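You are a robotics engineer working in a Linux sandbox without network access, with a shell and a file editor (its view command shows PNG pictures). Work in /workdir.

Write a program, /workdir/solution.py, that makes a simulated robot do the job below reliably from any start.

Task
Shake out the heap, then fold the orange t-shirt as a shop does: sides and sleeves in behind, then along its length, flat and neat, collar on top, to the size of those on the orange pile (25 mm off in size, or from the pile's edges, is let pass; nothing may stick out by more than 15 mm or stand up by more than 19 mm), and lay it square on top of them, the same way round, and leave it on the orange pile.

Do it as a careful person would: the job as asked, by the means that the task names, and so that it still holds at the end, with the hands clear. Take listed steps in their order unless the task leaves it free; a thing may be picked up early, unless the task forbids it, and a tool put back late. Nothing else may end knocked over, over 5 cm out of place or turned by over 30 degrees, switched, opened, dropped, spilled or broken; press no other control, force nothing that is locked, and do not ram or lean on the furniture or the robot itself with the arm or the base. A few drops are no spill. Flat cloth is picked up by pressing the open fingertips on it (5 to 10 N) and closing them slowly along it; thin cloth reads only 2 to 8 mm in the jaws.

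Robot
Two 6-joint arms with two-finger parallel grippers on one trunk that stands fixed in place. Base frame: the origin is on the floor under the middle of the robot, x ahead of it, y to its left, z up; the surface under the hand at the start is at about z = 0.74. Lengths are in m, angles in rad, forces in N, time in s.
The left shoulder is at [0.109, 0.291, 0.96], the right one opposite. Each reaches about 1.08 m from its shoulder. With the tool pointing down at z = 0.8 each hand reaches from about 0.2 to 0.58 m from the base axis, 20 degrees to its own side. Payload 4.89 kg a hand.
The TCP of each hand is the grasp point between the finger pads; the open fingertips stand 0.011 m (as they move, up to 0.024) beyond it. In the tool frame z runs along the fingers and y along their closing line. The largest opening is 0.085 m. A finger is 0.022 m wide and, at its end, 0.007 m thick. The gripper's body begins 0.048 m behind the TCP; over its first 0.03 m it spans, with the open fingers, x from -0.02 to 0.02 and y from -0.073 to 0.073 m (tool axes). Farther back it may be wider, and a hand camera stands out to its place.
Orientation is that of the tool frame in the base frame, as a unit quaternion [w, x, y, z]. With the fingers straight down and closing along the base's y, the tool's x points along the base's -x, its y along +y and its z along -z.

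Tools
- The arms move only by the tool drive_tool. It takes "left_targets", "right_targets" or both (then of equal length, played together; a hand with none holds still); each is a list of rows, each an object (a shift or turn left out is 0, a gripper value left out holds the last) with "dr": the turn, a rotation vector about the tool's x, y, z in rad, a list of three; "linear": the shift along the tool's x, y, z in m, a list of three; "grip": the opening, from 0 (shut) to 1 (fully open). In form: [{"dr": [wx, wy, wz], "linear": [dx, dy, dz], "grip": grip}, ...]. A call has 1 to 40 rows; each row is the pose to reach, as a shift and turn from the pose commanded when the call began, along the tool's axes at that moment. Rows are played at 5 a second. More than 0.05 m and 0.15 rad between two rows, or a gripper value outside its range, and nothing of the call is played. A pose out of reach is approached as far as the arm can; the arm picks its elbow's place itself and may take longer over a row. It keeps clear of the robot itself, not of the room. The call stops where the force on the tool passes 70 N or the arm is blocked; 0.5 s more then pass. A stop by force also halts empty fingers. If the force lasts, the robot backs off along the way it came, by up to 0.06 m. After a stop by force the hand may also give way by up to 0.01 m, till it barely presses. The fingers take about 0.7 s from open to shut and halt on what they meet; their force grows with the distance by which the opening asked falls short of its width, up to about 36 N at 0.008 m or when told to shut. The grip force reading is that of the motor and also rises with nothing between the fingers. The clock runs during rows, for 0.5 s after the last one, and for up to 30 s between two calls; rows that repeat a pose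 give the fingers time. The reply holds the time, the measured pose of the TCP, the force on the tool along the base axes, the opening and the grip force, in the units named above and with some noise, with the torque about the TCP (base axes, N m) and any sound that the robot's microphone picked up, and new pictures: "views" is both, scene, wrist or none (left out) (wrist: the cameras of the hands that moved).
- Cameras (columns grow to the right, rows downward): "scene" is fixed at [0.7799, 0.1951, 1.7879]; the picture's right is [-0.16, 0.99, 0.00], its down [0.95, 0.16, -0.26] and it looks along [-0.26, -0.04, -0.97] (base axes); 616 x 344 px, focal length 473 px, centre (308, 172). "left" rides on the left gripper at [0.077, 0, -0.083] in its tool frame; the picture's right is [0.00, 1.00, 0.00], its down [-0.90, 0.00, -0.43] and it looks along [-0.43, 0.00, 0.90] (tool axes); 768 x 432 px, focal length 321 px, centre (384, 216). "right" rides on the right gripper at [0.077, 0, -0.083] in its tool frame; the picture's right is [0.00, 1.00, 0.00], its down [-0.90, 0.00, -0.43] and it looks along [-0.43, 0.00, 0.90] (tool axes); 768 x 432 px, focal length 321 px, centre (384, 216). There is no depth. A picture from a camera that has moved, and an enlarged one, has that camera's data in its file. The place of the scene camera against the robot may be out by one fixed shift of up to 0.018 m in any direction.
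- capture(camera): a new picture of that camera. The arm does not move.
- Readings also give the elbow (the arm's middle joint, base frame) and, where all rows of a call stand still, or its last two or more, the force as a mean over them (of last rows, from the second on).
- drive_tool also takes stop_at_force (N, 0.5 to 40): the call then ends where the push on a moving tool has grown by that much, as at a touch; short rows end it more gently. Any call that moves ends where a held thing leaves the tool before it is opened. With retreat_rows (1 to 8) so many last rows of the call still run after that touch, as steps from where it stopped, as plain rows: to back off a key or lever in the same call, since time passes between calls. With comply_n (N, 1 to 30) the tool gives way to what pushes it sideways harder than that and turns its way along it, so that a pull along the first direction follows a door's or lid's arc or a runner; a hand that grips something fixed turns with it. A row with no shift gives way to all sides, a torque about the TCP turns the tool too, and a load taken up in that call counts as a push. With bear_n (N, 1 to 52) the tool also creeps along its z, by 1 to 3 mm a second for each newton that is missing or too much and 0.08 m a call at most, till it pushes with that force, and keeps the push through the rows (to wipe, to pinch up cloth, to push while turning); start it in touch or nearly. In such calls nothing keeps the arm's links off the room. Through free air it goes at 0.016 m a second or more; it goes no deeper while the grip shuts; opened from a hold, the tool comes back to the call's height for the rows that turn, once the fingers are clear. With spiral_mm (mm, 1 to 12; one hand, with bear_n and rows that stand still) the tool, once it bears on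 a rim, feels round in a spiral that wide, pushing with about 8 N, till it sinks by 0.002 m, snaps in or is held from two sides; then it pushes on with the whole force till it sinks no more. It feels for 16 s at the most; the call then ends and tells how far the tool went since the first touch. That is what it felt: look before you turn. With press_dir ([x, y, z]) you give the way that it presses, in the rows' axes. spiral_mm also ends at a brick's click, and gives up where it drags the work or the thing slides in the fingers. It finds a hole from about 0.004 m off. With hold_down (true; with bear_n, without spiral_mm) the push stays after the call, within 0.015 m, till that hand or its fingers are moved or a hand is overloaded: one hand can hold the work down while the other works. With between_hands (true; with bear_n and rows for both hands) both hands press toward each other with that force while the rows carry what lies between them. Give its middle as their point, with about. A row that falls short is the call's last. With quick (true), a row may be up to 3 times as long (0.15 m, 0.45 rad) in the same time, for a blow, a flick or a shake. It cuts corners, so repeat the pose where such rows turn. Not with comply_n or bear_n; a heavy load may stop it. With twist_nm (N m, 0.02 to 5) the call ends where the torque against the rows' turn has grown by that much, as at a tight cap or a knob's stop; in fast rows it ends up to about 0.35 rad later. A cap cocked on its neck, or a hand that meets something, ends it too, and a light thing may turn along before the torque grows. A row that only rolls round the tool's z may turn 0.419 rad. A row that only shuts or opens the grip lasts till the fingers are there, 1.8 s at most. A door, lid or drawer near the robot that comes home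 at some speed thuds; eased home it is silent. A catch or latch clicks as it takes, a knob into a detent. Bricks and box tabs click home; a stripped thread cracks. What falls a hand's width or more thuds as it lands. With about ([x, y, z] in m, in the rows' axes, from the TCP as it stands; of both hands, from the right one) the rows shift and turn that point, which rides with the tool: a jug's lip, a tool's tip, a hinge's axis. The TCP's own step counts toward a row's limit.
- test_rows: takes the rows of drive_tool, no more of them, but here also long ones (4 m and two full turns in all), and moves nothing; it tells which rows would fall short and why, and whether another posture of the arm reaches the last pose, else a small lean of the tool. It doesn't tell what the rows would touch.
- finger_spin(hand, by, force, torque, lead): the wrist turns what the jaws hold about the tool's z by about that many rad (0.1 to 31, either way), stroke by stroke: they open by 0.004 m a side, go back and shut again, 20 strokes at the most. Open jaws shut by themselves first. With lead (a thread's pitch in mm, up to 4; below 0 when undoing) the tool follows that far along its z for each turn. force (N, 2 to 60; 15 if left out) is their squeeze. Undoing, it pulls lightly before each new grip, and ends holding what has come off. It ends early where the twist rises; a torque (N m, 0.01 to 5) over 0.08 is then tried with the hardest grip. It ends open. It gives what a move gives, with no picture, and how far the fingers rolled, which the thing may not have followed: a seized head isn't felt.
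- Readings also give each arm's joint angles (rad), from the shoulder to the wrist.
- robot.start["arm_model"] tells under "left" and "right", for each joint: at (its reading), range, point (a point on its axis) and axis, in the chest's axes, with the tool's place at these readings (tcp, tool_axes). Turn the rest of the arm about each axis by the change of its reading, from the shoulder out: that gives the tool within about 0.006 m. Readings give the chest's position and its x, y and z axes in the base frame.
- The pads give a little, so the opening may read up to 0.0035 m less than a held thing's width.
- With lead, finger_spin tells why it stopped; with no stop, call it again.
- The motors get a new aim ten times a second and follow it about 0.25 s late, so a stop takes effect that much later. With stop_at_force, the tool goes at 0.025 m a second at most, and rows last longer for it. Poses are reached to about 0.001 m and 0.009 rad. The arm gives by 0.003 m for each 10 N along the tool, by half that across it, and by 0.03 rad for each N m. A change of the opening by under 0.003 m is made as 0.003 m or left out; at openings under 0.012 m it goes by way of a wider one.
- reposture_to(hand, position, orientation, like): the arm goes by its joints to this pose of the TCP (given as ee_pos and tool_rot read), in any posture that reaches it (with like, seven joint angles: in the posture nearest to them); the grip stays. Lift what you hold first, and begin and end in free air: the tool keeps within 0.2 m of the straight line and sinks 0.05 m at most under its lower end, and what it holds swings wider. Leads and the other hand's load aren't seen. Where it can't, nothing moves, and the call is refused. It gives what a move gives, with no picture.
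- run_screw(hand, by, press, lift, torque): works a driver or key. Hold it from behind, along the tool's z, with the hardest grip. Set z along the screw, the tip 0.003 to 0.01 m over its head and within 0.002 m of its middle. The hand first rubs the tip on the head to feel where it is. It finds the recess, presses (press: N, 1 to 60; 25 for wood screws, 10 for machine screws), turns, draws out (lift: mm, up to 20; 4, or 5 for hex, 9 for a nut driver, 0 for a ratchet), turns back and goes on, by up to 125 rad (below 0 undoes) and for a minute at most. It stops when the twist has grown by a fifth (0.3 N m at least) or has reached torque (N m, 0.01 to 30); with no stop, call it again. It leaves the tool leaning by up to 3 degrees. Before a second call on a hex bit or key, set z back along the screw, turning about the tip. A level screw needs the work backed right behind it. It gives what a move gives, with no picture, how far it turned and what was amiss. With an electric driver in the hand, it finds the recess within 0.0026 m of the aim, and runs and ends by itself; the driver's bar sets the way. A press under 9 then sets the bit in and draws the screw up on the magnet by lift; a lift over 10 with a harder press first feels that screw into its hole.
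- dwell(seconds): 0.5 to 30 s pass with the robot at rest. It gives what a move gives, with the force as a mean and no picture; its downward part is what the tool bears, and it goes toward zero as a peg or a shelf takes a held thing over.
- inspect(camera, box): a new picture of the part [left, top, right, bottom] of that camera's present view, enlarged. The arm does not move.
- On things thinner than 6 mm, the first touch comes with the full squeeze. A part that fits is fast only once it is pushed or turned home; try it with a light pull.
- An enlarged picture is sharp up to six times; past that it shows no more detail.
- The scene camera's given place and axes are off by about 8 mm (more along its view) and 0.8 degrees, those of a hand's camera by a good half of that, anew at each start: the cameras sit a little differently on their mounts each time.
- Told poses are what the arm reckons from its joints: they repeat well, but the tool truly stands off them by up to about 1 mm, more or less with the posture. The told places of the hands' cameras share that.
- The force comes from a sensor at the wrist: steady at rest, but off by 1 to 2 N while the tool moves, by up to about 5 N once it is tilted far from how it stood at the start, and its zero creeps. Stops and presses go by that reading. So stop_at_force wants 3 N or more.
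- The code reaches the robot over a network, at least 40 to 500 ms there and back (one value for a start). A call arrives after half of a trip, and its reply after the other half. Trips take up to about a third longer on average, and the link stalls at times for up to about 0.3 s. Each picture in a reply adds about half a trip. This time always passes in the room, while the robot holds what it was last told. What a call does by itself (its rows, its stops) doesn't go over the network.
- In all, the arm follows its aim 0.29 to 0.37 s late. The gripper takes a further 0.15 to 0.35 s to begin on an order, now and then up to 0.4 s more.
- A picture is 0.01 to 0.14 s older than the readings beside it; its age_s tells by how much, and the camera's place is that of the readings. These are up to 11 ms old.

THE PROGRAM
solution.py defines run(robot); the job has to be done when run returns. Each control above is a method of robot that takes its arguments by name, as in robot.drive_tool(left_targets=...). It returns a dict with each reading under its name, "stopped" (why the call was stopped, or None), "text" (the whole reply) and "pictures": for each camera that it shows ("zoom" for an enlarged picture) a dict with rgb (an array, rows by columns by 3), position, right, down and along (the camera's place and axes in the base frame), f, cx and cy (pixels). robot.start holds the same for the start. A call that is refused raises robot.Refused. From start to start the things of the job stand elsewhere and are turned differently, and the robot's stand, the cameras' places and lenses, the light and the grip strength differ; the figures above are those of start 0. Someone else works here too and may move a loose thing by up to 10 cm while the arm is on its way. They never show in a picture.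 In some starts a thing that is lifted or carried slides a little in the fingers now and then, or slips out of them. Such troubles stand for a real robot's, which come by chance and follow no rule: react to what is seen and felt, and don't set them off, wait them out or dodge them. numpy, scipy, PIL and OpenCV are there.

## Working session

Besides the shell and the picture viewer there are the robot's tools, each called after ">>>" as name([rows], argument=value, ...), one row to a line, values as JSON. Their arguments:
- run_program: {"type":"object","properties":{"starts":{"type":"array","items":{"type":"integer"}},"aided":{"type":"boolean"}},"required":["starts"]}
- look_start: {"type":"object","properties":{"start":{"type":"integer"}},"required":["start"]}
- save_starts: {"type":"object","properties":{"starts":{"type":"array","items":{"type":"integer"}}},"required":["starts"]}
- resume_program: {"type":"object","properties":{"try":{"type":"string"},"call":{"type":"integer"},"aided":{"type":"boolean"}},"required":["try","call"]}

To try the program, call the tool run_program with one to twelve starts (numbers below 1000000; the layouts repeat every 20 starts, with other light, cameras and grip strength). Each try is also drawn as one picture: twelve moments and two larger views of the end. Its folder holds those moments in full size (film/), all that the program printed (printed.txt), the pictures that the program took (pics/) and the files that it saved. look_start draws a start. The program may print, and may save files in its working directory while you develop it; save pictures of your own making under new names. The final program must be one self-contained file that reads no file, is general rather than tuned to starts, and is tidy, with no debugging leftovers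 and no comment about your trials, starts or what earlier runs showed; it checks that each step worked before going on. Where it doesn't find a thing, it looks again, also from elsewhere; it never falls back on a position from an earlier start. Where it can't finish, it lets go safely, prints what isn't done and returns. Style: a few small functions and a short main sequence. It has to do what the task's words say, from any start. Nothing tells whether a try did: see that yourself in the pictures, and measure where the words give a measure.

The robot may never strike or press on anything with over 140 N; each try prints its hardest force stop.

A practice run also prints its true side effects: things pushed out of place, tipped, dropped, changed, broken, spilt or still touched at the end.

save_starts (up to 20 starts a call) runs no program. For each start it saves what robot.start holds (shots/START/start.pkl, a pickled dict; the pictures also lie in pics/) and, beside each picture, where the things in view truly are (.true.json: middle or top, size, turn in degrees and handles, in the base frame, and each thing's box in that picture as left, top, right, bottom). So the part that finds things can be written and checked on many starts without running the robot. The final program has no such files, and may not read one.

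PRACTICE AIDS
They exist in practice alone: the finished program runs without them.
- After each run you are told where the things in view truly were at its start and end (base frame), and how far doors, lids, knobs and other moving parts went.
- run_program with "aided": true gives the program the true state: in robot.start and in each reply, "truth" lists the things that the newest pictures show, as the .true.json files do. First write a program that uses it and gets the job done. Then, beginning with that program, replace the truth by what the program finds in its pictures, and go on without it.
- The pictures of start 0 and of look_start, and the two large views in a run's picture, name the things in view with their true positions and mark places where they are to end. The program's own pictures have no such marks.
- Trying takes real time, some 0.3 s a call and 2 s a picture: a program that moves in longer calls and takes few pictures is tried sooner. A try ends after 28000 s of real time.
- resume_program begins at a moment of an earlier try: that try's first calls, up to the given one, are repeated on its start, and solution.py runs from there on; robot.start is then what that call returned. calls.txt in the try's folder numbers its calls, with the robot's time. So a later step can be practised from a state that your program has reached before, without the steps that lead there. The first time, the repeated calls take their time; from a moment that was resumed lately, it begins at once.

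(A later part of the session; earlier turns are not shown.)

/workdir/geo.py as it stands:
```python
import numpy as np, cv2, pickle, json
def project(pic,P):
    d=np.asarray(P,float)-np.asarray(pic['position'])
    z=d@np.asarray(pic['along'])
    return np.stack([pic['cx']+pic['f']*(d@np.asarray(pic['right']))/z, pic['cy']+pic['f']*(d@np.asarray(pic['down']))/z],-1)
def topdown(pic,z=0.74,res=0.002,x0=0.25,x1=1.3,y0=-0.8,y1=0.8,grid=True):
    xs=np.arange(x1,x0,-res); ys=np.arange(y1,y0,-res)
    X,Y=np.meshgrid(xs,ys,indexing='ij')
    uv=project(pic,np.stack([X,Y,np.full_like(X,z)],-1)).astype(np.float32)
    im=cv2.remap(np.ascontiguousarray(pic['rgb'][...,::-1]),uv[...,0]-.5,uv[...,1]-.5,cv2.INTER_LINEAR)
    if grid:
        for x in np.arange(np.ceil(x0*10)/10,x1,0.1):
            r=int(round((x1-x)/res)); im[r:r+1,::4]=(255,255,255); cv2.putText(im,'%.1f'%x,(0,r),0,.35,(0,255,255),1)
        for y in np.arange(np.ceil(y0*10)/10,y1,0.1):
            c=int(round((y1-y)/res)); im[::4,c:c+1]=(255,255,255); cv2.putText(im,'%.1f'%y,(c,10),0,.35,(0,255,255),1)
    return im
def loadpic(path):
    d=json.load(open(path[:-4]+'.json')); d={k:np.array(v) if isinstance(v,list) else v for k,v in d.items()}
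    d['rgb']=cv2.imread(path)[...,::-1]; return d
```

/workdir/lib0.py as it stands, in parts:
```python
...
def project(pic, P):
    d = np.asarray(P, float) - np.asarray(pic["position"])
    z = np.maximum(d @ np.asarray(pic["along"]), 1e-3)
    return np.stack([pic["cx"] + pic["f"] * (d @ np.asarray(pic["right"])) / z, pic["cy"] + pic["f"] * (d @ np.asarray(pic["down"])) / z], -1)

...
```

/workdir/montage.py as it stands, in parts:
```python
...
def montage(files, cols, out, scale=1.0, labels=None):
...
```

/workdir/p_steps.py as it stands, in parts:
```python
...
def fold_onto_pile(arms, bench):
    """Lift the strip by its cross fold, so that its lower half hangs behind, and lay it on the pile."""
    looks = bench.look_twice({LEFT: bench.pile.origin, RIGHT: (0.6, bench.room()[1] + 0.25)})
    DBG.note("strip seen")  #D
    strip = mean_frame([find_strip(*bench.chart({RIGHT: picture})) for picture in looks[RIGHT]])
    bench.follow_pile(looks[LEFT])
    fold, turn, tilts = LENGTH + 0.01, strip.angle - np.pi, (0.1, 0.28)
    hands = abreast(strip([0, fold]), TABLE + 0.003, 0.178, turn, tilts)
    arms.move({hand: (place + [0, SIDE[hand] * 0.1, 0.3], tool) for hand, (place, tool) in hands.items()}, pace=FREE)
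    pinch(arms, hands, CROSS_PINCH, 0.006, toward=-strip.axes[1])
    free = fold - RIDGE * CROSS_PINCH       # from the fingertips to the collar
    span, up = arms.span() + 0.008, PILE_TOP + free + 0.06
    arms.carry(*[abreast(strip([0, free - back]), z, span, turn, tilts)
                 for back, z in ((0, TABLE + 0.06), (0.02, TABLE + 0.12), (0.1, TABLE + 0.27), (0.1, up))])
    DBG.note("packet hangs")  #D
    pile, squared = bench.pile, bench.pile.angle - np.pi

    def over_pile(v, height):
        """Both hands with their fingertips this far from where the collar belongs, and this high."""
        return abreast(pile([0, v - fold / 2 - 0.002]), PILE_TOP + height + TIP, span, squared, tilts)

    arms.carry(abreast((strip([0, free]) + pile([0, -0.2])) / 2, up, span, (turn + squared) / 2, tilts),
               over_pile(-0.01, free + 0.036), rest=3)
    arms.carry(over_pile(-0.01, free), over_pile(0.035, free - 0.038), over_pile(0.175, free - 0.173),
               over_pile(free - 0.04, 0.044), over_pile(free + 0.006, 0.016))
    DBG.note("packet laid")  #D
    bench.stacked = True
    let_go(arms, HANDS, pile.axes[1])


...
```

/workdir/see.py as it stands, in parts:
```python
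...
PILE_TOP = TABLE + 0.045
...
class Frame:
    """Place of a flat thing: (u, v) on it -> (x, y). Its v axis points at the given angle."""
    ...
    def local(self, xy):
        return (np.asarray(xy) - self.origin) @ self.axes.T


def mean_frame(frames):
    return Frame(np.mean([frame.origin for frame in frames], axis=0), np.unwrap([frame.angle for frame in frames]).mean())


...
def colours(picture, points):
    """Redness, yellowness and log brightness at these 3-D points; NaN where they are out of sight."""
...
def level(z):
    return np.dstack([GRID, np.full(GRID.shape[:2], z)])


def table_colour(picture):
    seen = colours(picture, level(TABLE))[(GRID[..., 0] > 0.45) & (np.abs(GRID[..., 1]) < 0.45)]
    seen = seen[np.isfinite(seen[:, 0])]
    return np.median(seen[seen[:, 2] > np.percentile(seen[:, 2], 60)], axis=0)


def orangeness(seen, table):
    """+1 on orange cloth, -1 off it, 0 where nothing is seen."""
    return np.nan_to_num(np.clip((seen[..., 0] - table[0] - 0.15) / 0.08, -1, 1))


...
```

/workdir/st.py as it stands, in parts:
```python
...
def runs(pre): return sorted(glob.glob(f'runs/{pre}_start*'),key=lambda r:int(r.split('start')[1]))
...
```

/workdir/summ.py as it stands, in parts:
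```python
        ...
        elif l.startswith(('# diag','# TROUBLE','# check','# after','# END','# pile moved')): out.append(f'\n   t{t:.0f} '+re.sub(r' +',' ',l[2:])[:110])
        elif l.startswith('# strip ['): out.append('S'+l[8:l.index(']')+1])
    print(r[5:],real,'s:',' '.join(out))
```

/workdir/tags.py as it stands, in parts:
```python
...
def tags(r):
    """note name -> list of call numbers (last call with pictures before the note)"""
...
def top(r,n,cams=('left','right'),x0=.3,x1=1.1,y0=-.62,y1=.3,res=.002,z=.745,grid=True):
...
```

```bash
cd /workdir && cat fin.py; cat > fin2.py <<'E'
import sys,ast
from tags import *
import see as P
from see import *
from old_head_013 import Frame
ims=[];side=[];lab=[]
for r in runs(sys.argv[1]):
    s=r.split('start')[1]
    if sys.argv[2]!='all' and s not in sys.argv[2].split(','): continue
    T,own=tags(r)
    if 'final' not in T: continue
    th=json.load(open(f'shots/{int(s)%20}/pics/000_scene.true.json'))['things']
    B=Frame(th[0]['top'][:2],np.radians(th[0]['yaw']+270))
    n=T['final'][0]; prev=[k for k in T['looked'] if k<=n][-2:]
    vv,uu=np.mgrid[-.24:.24:.0015,.2:-.2:-.0015]; pts=np.dstack([B(np.dstack([uu,vv])),np.full(uu.shape,.807)])
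    out=[]
    for k in prev:
        p=loadpic(f'{r}/pics/{k:03d}_left.png'); q=np.float32(project(p,pts.reshape(-1,3)).reshape(*uu.shape,2))-.5
        im=cv2.remap(np.ascontiguousarray(p['rgb'][...,::-1]),q[...,0],q[...,1],cv2.INTER_CUBIC)
        cv2.rectangle(im,(int((.2-.143)/.0015),int((.24-.186)/.0015)),(int((.2+.143)/.0015),int((.24+.186)/.0015)),(0,255,0),1); out.append(im)
    sd=cv2.imread(f'{r}/pics/{T["final side"][0]:03d}_right.png')[::-1,::-1][170:330,160:608]; sd=cv2.resize(sd,(out[0].shape[1]*2,int(160*out[0].shape[1]*2/448)))
    ims.append(np.vstack([np.hstack(out),sd]))
    l=own.get(prev[-1],''); lab.append(s+(' top '+l.split('top')[1].split()[0] if l else ''))
    if l:
        c=np.array(ast.literal_eval(l[l.index('corners')+7:].strip())); oc=np.array(ast.literal_eval(l[4:l.index('neck')].strip())); nk=np.array(ast.literal_eval(l[l.index('neck')+4:l.index('top')].strip()))
        print(lab[-1],'corners',np.int32(1000*B.local(c[:,:2])).tolist(),'neck',np.int32(1000*B.local(nk[:2])).tolist(),'hem',np.int32(1000*np.c_[B.local(oc[:2,:2]),oc[:2,2]]).tolist())
montage(ims,int(sys.argv[3]) if len(sys.argv)>3 else 3,'v/a.png',labels=lab)
E
python fin2.py 014 102,103,105,106,109,110,112,115,118
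```

```text
import sys
from tags import *
# python fin.py RUN starts|all [final|after]
ims=[];lab=[]; tag=sys.argv[3] if len(sys.argv)>3 else 'final'
for r in runs(sys.argv[1]):
    s=r.split('start')[1]
    if len(sys.argv)>2 and sys.argv[2]!='all' and s not in sys.argv[2].split(','): continue
    T,own=tags(r)
    if tag not in T: continue
    n=T[tag][-1]; m=T[tag+' side'][-1]
    pl=[l for l in open(r+'/log.txt') if l.startswith('# pile')][-1].replace('[',' ').replace(']',' ').split()
    c=np.array(pl[2:4],float); a=np.radians(float(pl[4])+270)
    res=.0013; x1,y1=c+.26
    im=top(r,n,cams=('left',),x0=x1-.52,x1=x1,y0=y1-.52,y1=y1,res=res,z=.80,grid=False)
    ax=np.array([[np.sin(a),-np.cos(a)],[np.cos(a),np.sin(a)]])
    for mg,col in((0,(0,255,0)),):
        box=c+np.array([[1,1],[1,-1],[-1,-1],[-1,1]])*[.143+mg,.186+mg]@ax
        cv2.polylines(im,[np.int32(np.stack([(y1-box[:,1])/res,(x1-box[:,0])/res],1))],True,col,1)
    side=cv2.imread(f'{r}/pics/{m:03d}_right.png')[::-1,::-1]; side=cv2.resize(side[130:330,170:600],(400,186))
    ims.append(np.vstack([im[:400,:400],side])); lab.append(s+' top '+own.get(n,'top ?').split('top')[-1].split()[0])
montage(ims,5 if len(ims)>8 else 4,'v/a.png',labels=lab)
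102 top 0.826 corners [[133, 179], [-129, 178], [-154, -150], [153, -135]] neck [-7, -172] hem [[101, -105, 787], [-63, -97, 791]]
103 top 0.826 corners [[138, 162], [-123, 186], [-159, -118], [149, -139]] neck [-32, -151] hem [[66, -88, 790], [-117, -101, 789]]
105 top 0.825 corners [[127, 189], [-133, 180], [-150, -148], [149, -140]] neck [-1, -170] hem [[108, -89, 793], [-71, -106, 790]]
106 top 0.825 corners [[-131, 183], [-153, -155], [143, -147], [125, 183]] neck [1, -167] hem [[102, -107, 788], [-75, -84, 793]]
109 top 0.822 corners [[123, 190], [-128, 186], [-158, -136], [143, -141]] neck [-12, -162] hem [[81, -103, 788], [-88, -107, 795]]
110 top 0.827 corners [[130, 174], [-125, 179], [-150, -156], [146, -144]] neck [-7, -171] hem [[105, -128, 788], [-61, -91, 792]]
112 top 0.826 corners [[-118, 184], [-154, -155], [143, -151], [123, 189]] neck [0, -175] hem [[92, -99, 791], [-64, -98, 792]]
115 top 0.827 corners [[119, 187], [-129, 175], [-149, -153], [180, -123]] neck [18, -173] hem [[160, -86, 759], [-59, -114, 787]]
118 top 0.823 corners [[-122, 189], [-161, -136], [133, -146], [128, 182]] neck [9, -157] hem [[120, -115, 791], [-61, -95, 792]]
```

View /workdir/v/a.png

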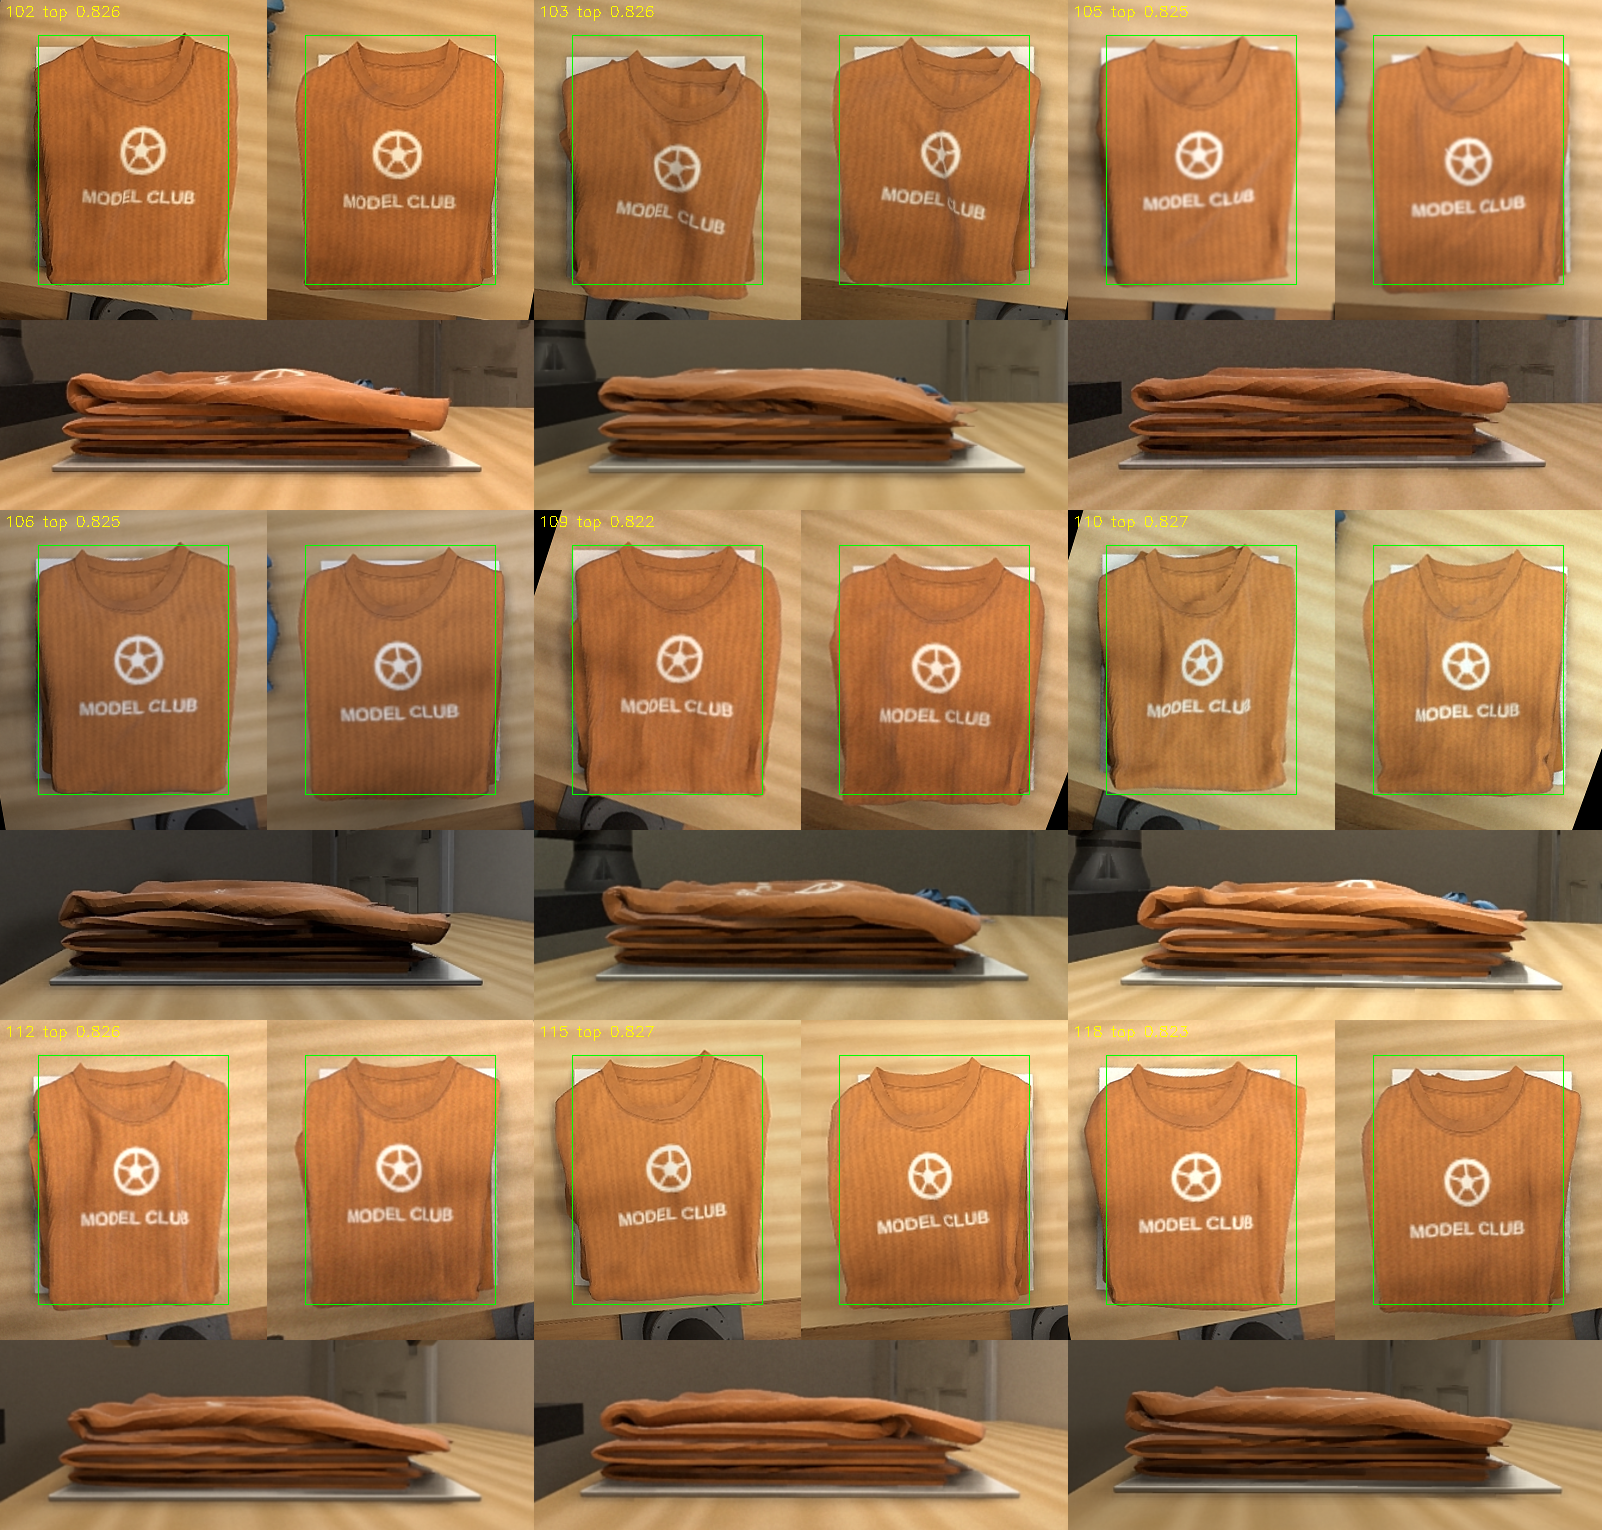

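```bash
cd /workdir && cat > hem.py <<'E'
import sys,ast
from tags import *
from see import *
for r in runs(sys.argv[1]):
    s=r.split('start')[1]; T,own=tags(r)
    if 'packet laid' not in T: continue
    L=[l for l in open(r+'/log.txt') if l.startswith('# strip [')][:2]
    F=[]
    for l in L:
        v=[float(x) for x in l[8:].replace('[',' ').replace(']',' ').split()]; F.append(Frame(v[3:5],np.radians(v[7])))
    S=mean_frame(F)
    th=json.load(open(f'shots/{int(s)%20}/pics/000_scene.true.json'))['things']
    B=Frame(th[0]['top'][:2],np.radians(th[0]['yaw']+270))
    def oc(n):
        l=own.get(n); 
        if not l: return None,None
        return np.array(ast.literal_eval(l[4:l.index('neck')].strip())),np.array(ast.literal_eval(l[l.index('corners')+7:].strip()))
    line=s+' '
    for tag,Fr in (('strip seen',S),('packet hangs',S),('final',B)):
        if tag not in T: continue
        o,c=oc(T[tag][0])
        if o is None: continue
        line+=f'| {tag[:6]} hem u '+str(np.int32(1000*Fr.local(o[:2,:2])[:,0]).tolist())+' slv '+str(np.int32(1000*Fr.local(o[2:,:2])[:,0]).tolist())
        if tag=='packet hangs': line+=' v '+str(np.int32(1000*Fr.local(o[:,:2])[:,1]).tolist())
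        else: line+=' c '+str(sorted(np.int32(1000*Fr.local(c[:,:2]))[np.argsort(Fr.local(c[:,:2])[:,1])][:2,0].tolist()))
    print(line)
E
python hem.py 014; python hem.py 013; python tags.py 014 102,115,118,112 4 packet_hangs:0:scene:0.55 packet_hangs:0:left:0.5 packet_hangs:0:right:0.5 packet_laid:0:left:0.5
```

```text
102 | strip  hem u [73, -51] slv [71, -62] c [-129, 109]| packet hem u [177, 202] slv [258, 226] v [928, 823, 857, 859]| final hem u [101, -63] slv [19, 28] c [-154, 153]
103 | strip  hem u [45, -135] slv [38, -38] c [-149, 140]| packet hem u [169, 215] slv [240, 185] v [823, 679, 735, 765]| final hem u [66, -117] slv [-30, 7] c [-159, 149]
105 | strip  hem u [64, -55] slv [80, -51] c [-133, 136]| packet hem u [203, 233] slv [260, 228] v [935, 791, 841, 838]| final hem u [108, -71] slv [12, 18] c [-150, 149]
106 | strip  hem u [107, -81] slv [76, -68] c [-113, 129]| packet hem u [231, 237] slv [219, 255] v [890, 746, 786, 800]| final hem u [102, -75] slv [-4, 7] c [-153, 143]
109 | strip  hem u [70, -64] slv [64, -47] c [-124, 119]| packet hem u [146, 222] slv [178, 182] v [820, 699, 748, 757]| final hem u [81, -88] slv [-12, -15] c [-158, 143]
110 | strip  hem u [54, -47] slv [65, -39] c [-133, 117]| packet hem u [146, 218] slv [196, 220] v [829, 726, 746, 755]| final hem u [105, -61] slv [-3, 18] c [-150, 146]
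111 | strip  hem u [62, -44] slv [84, -51] c [-133, 129]| packet hem u [213, 192] slv [204, 186] v [220, 120, 189, 202]| final hem u [-564, -720] slv [-644, -628] c [-798, -487]
112 | strip  hem u [40, -51] slv [79, -39] c [-129, 128]| packet hem u [250, 242] slv [237, 267] v [764, 651, 741, 672]| final hem u [92, -64] slv [43, -16] c [-154, 143]
115 | strip  hem u [117, -30] slv [79, -52] c [-131, 129]| packet hem u [219, 233] slv [227, 243] v [848, 670, 711, 742]| final hem u [160, -59] slv [5, 38] c [-149, 180]
118 | strip  hem u [47, -54] slv [87, -48] c [-119, 121]| packet hem u [264, 261] slv [242, 269] v [793, 662, 718, 697]| final hem u [120, -61] slv [17, 11] c [-161, 133]
0 | strip  hem u [69, -57] slv [77, -53] c [-131, 135]| packet hem u [114, -53] slv [19, 27] v [219, 241, 247, 210]| final hem u [65, -54] slv [6, 22] c [-151, 129]
1 | strip  hem u [7, -43] slv [63, -55] c [-132, 132]| packet hem u [82, -41] slv [13, 20] v [226, 223, 232, 213]| final hem u [43, -50] slv [-4, 3] c [-159, 140]
4 | strip  hem u [22, -38] slv [68, -53] c [-128, 132]| packet hem u [134, -114] slv [14, 23] v [237, 246, 221, 219]| final hem u [88, -104] slv [-4, 17] c [-141, 161]
7 | strip  hem u [-4, -59] slv [66, -71] c [-134, 133]| packet hem u [71, -48] slv [-13, 13] v [237, 226, 241, 211]| final hem u [41, -43] slv [14, -2] c [-150, 145]
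16 | strip  hem u [67, -37] slv [78, -61] c [-128, 132]| packet hem u [154, -51] slv [15, 58] v [250, 238, 221, 214]| final hem u [120, -55] slv [-5, 29] c [-160, 146]
17 | strip  hem u [-6, -57] slv [76, -36] c [-120, 132]| packet hem u [47, -55] slv [11, 5] v [235, 225, 231, 211]| final hem u [13, -72] slv [-9, -13] c [-140, 146]
```

View /workdir/v/a.png

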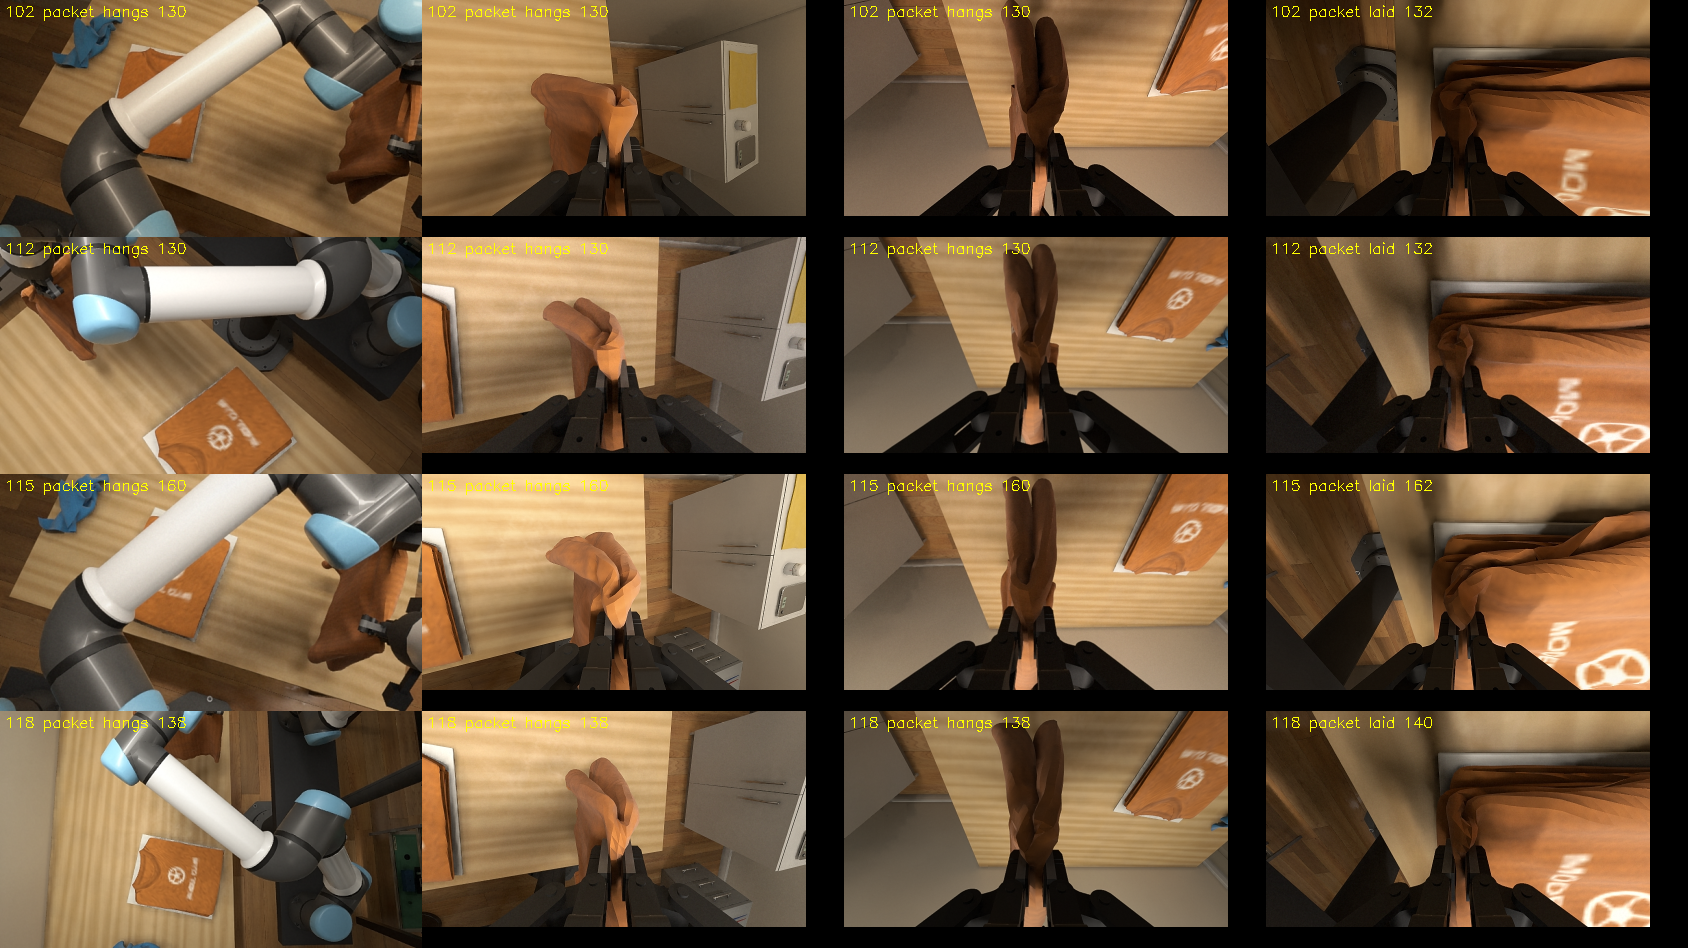

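```bash
cd /workdir && for s in 103 110 113; do echo == $s; grep -E "^# (front|fold line|side|pinched)" runs/014_start$s/log.txt | tail -22 | grep -A3 -B1 -E "^# side" | cut -c1-170 | head -14; done; grep -E "^# (one pile|pile)" runs/014_start111/log.txt; cat > surv.py <<'E'
import sys
from tags import *
# python surv.py RUN start:index ...  : survey before a fold, with the pinch spots
ims=[];lab=[]
for spec in sys.argv[2:]:
    s,i=spec.split(':'); i=int(i); r=f'runs/{sys.argv[1]}_start{s}'; T,own=tags(r)
    res=.0018; x1,y1=1.05,.42
    im=top(r,T['front'][i],x0=.28,x1=x1,y0=-.6,y1=y1,res=res,z=.76)
    L=[l for l in open(r+'/log.txt') if l.startswith('# fold line')]
    if i<len(L):
        v=[float(x) for x in L[i][11:].replace('[',' ').replace(']',' ').split()]
        for p in (v[0:2],v[2:4]): 
            c=np.int32([(y1-p[1])/res,(x1-p[0])/res]); cv2.line(im,(int(c[0]),int(c[1]-18)),(int(c[0]),int(c[1]+18)),(0,255,0),2)
    ims.append(im); lab.append(spec)
montage(ims,3,'v/a.png',labels=lab)
E
python surv.py 014 103:0 103:1 110:0 113:0 113:1 115:0 115:1 109:0 109:1
```

```text
== 103
# front [ 0.709 -0.479] 88.681
# side -1 [-246, -245, -244, -242, -241, -238, -236]
# fold line [ 0.577 -0.414] [0.607 0.158] 0.785
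# pinched {'left': 1.0, 'right': 5.3}
# pinched {'left': 4.1}
# front [ 0.57  -0.493] 93.471
# side -1 [-147, -144, -136, -129, -124, -120, -116, -111, -107, -104, -101, -99, -113, -113, -111, -109, -107, -106, -110, -115, -119, -124, -129]
# fold line [ 0.706 -0.425] [0.695 0.151] 0.785
# pinched {'left': 4.4, 'right': 4.6}
# side -1 [-112, -112, -113, -115, -118, -120, -121, -124, -127, -129, -133, -135, -138, -142, -149, -155, -161, -166, -169, -181, -194]
# side 1 [181, 178, 172, 166, 158, 151, 145, 139, 133, 128, 123, 119, 116, 112, 106, 101, 94, 83, 75, 71, 66, 63, 58, 54, 51]
# side -1 [-128, -127, -125, -124, -123, -123, -123, -122, -123, -123, -123, -123, -124, -125, -126, -129, -133, -136, -140, -139, -143]
# side 1 [165, 163, 160, 155, 151, 147, 142, 139, 136, 132, 130, 129, 128, 126, 123, 121, 117, 109, 103, 100, 98, 96, 95]
# pinched {'left': 8.1, 'right': 9.7}
== 110
# side -1 [-236, -234, -231, -227]
# fold line [ 0.583 -0.341] [0.671 0.231] 0.785
# pinched {'left': 0.5, 'right': 4.8}
# pinched {'left': 9.0}
--
# front [ 0.71  -0.418] 87.349
# side -1 [-242, -243, -243, -243]
# fold line [ 0.579 -0.358] [0.602 0.222] 0.785
# pinched {'left': 5.4, 'right': 4.8}
# front [ 0.591 -0.415] 92.232
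# side -1 [-132, -132, -130, -129, -127, -126, -125, -124, -127, -127, -128, -127, -126, -124, -121, -118, -116, -115, -116, -117]
# fold line [ 0.723 -0.358] [0.724 0.225] 0.785
# pinched {'left': 4.7, 'right': 5.9}
# side -1 [-125, -126, -127, -128, -127, -128, -129, -128, -129, -128, -129, -129, -129, -131, -133, -134, -136, -138, -139]
== 113
# front [ 0.705 -0.527] 89.205
# side -1 [-225, -219, -213, -207, -198, -190, -180, -165, -154, -149, -142]
# fold line [ 0.571 -0.463] [0.693 0.056] 0.74
# pinched {'left': 5.4, 'right': 5.0}
# front [ 0.578 -0.52 ] 96.122
# side -1 [-128, -124, -120, -116, -113, -110, -107, -104, -101, -99, -97, -95, -92, -88, -82, -79, -77, -76, -76, -75, -73, -70, -68, -68, -68, -68]
# fold line [ 0.713 -0.448] [0.723 0.134] 0.785
# pinched {'left': 0.5, 'right': 5.2}
# pinched {'left': 0.5}
# one pile [0.534 0.328] -88.096 0.595
# pile [0.534 0.328] -88.096
# one pile [0.528 0.327] -86.908 0.583
# one pile [0.569 0.347] -88.184 0.452
# pile [0.549 0.337] -87.546
# one pile [0.532 0.323] -86.201 0.5
# one pile [0.539 0.353] -86.781 0.262
# one pile [0.536 0.322] -85.894 0.452
# pile [0.536 0.322] -85.894
# one pile [0.53  0.321] -85.576 0.452
# one pile [0.571 0.332] -85.372 0.381
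# one pile [ 0.645 -0.276] -90.422 0.484
# pile [ 0.645 -0.276] -90.422
# one pile [ 0.645 -0.297] -91.033 0.415
# one pile [ 0.529 -0.295] -93.736 0.441
# pile [ 0.587 -0.296] -92.385
# pile moved
```

View /workdir/v/a.png

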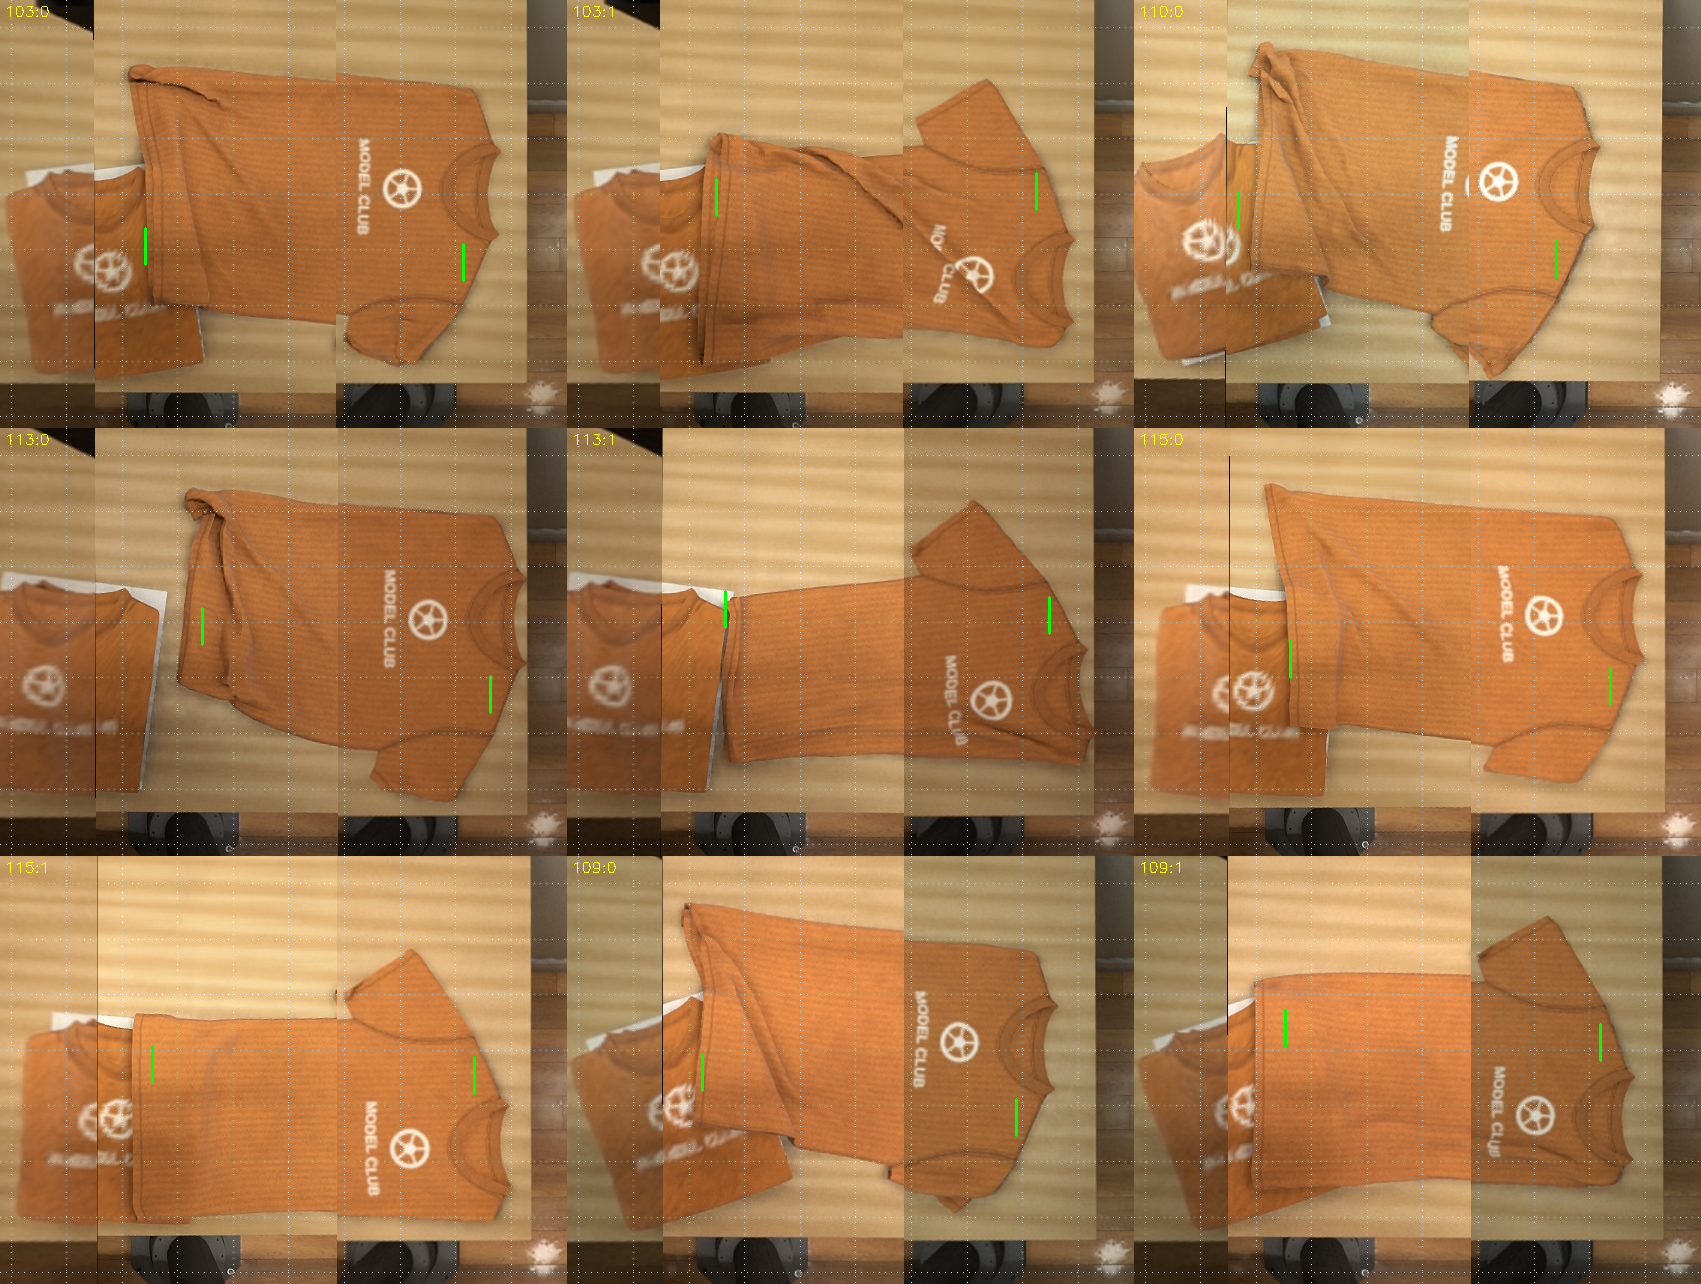

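```bash
cd /workdir && cat > t7.py <<'E'
import sys
from tags import *
import see as P
from see import *
P.DBG=type('D',(),{'note':staticmethod(lambda *a:None)})
ims=[];lab=[]
for s in sys.argv[2].split(','):
    r=f'runs/{sys.argv[1]}_start{s}'; T,own=tags(r)
    table=table_colour(loadpic(f'{r}/pics/001_left.png')); print(s,table,table_colour(loadpic(f'{r}/pics/001_right.png')))
    ns=T['one pile'][:5] if len(sys.argv)<4 else [int(x) for x in sys.argv[3].split(',')]
    lk=T['looked']; ns=[lk[2],lk[3]]+[k for k in lk if k<=T['strip seen'][0]][-2:]
    for n in ns:
        p=loadpic(f'{r}/pics/{n:03d}_left.png'); seen=colours(p,level(PILE_TOP-.005))
        im=cv2.imread(f'{r}/pics/{n:03d}_left.png'); ims.append(cv2.resize(im,(420,236))); lab.append(f'{s} {n}')
        g=np.uint8(np.clip(np.nan_to_num(seen[...,0]-table[0])*500+50,0,255))[::-1,::-1][100:,:560]; g=cv2.cvtColor(g,cv2.COLOR_GRAY2BGR)
        o=(orangeness(seen,table)>0)[::-1,::-1][100:,:560]; g[o,0]=0
        ims.append(cv2.resize(g,(420,255))); lab.append('')
montage(ims,4,'v/a.png',labels=lab)
E
python t7.py 014 111,110; grep -h "^# one pile" runs/014*/log.txt | awk '{print $NF}' | tr '\n' ' '
```

```text
111 [0.19914389 0.36585438 5.2239313 ] [0.22350727 0.37392682 5.1339006 ]
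110 [0.11194021 0.29714736 5.1776695 ] [0.15400526 0.30507928 5.2833595 ]
0.798 0.798 0.667 0.595 0.536 0.923 0.821 0.679 0.619 0.56 0.714 0.714 0.536 0.488 0.476 0.762 0.762 0.655 0.578 0.536 0.938 0.94 0.917 0.964 0.964 0.94 0.726 0.726 0.714 0.714 0.5 0.619 0.643 0.595 0.583 0.452 0.5 0.262 0.452 0.452 0.381 0.484 0.415 0.441 0.714 0.714 0.524 0.5 0.5 0.762 0.762 0.679 0.704 0.714 0.464 0.5 0.488 0.81 0.857 0.881 0.702 0.714 
```

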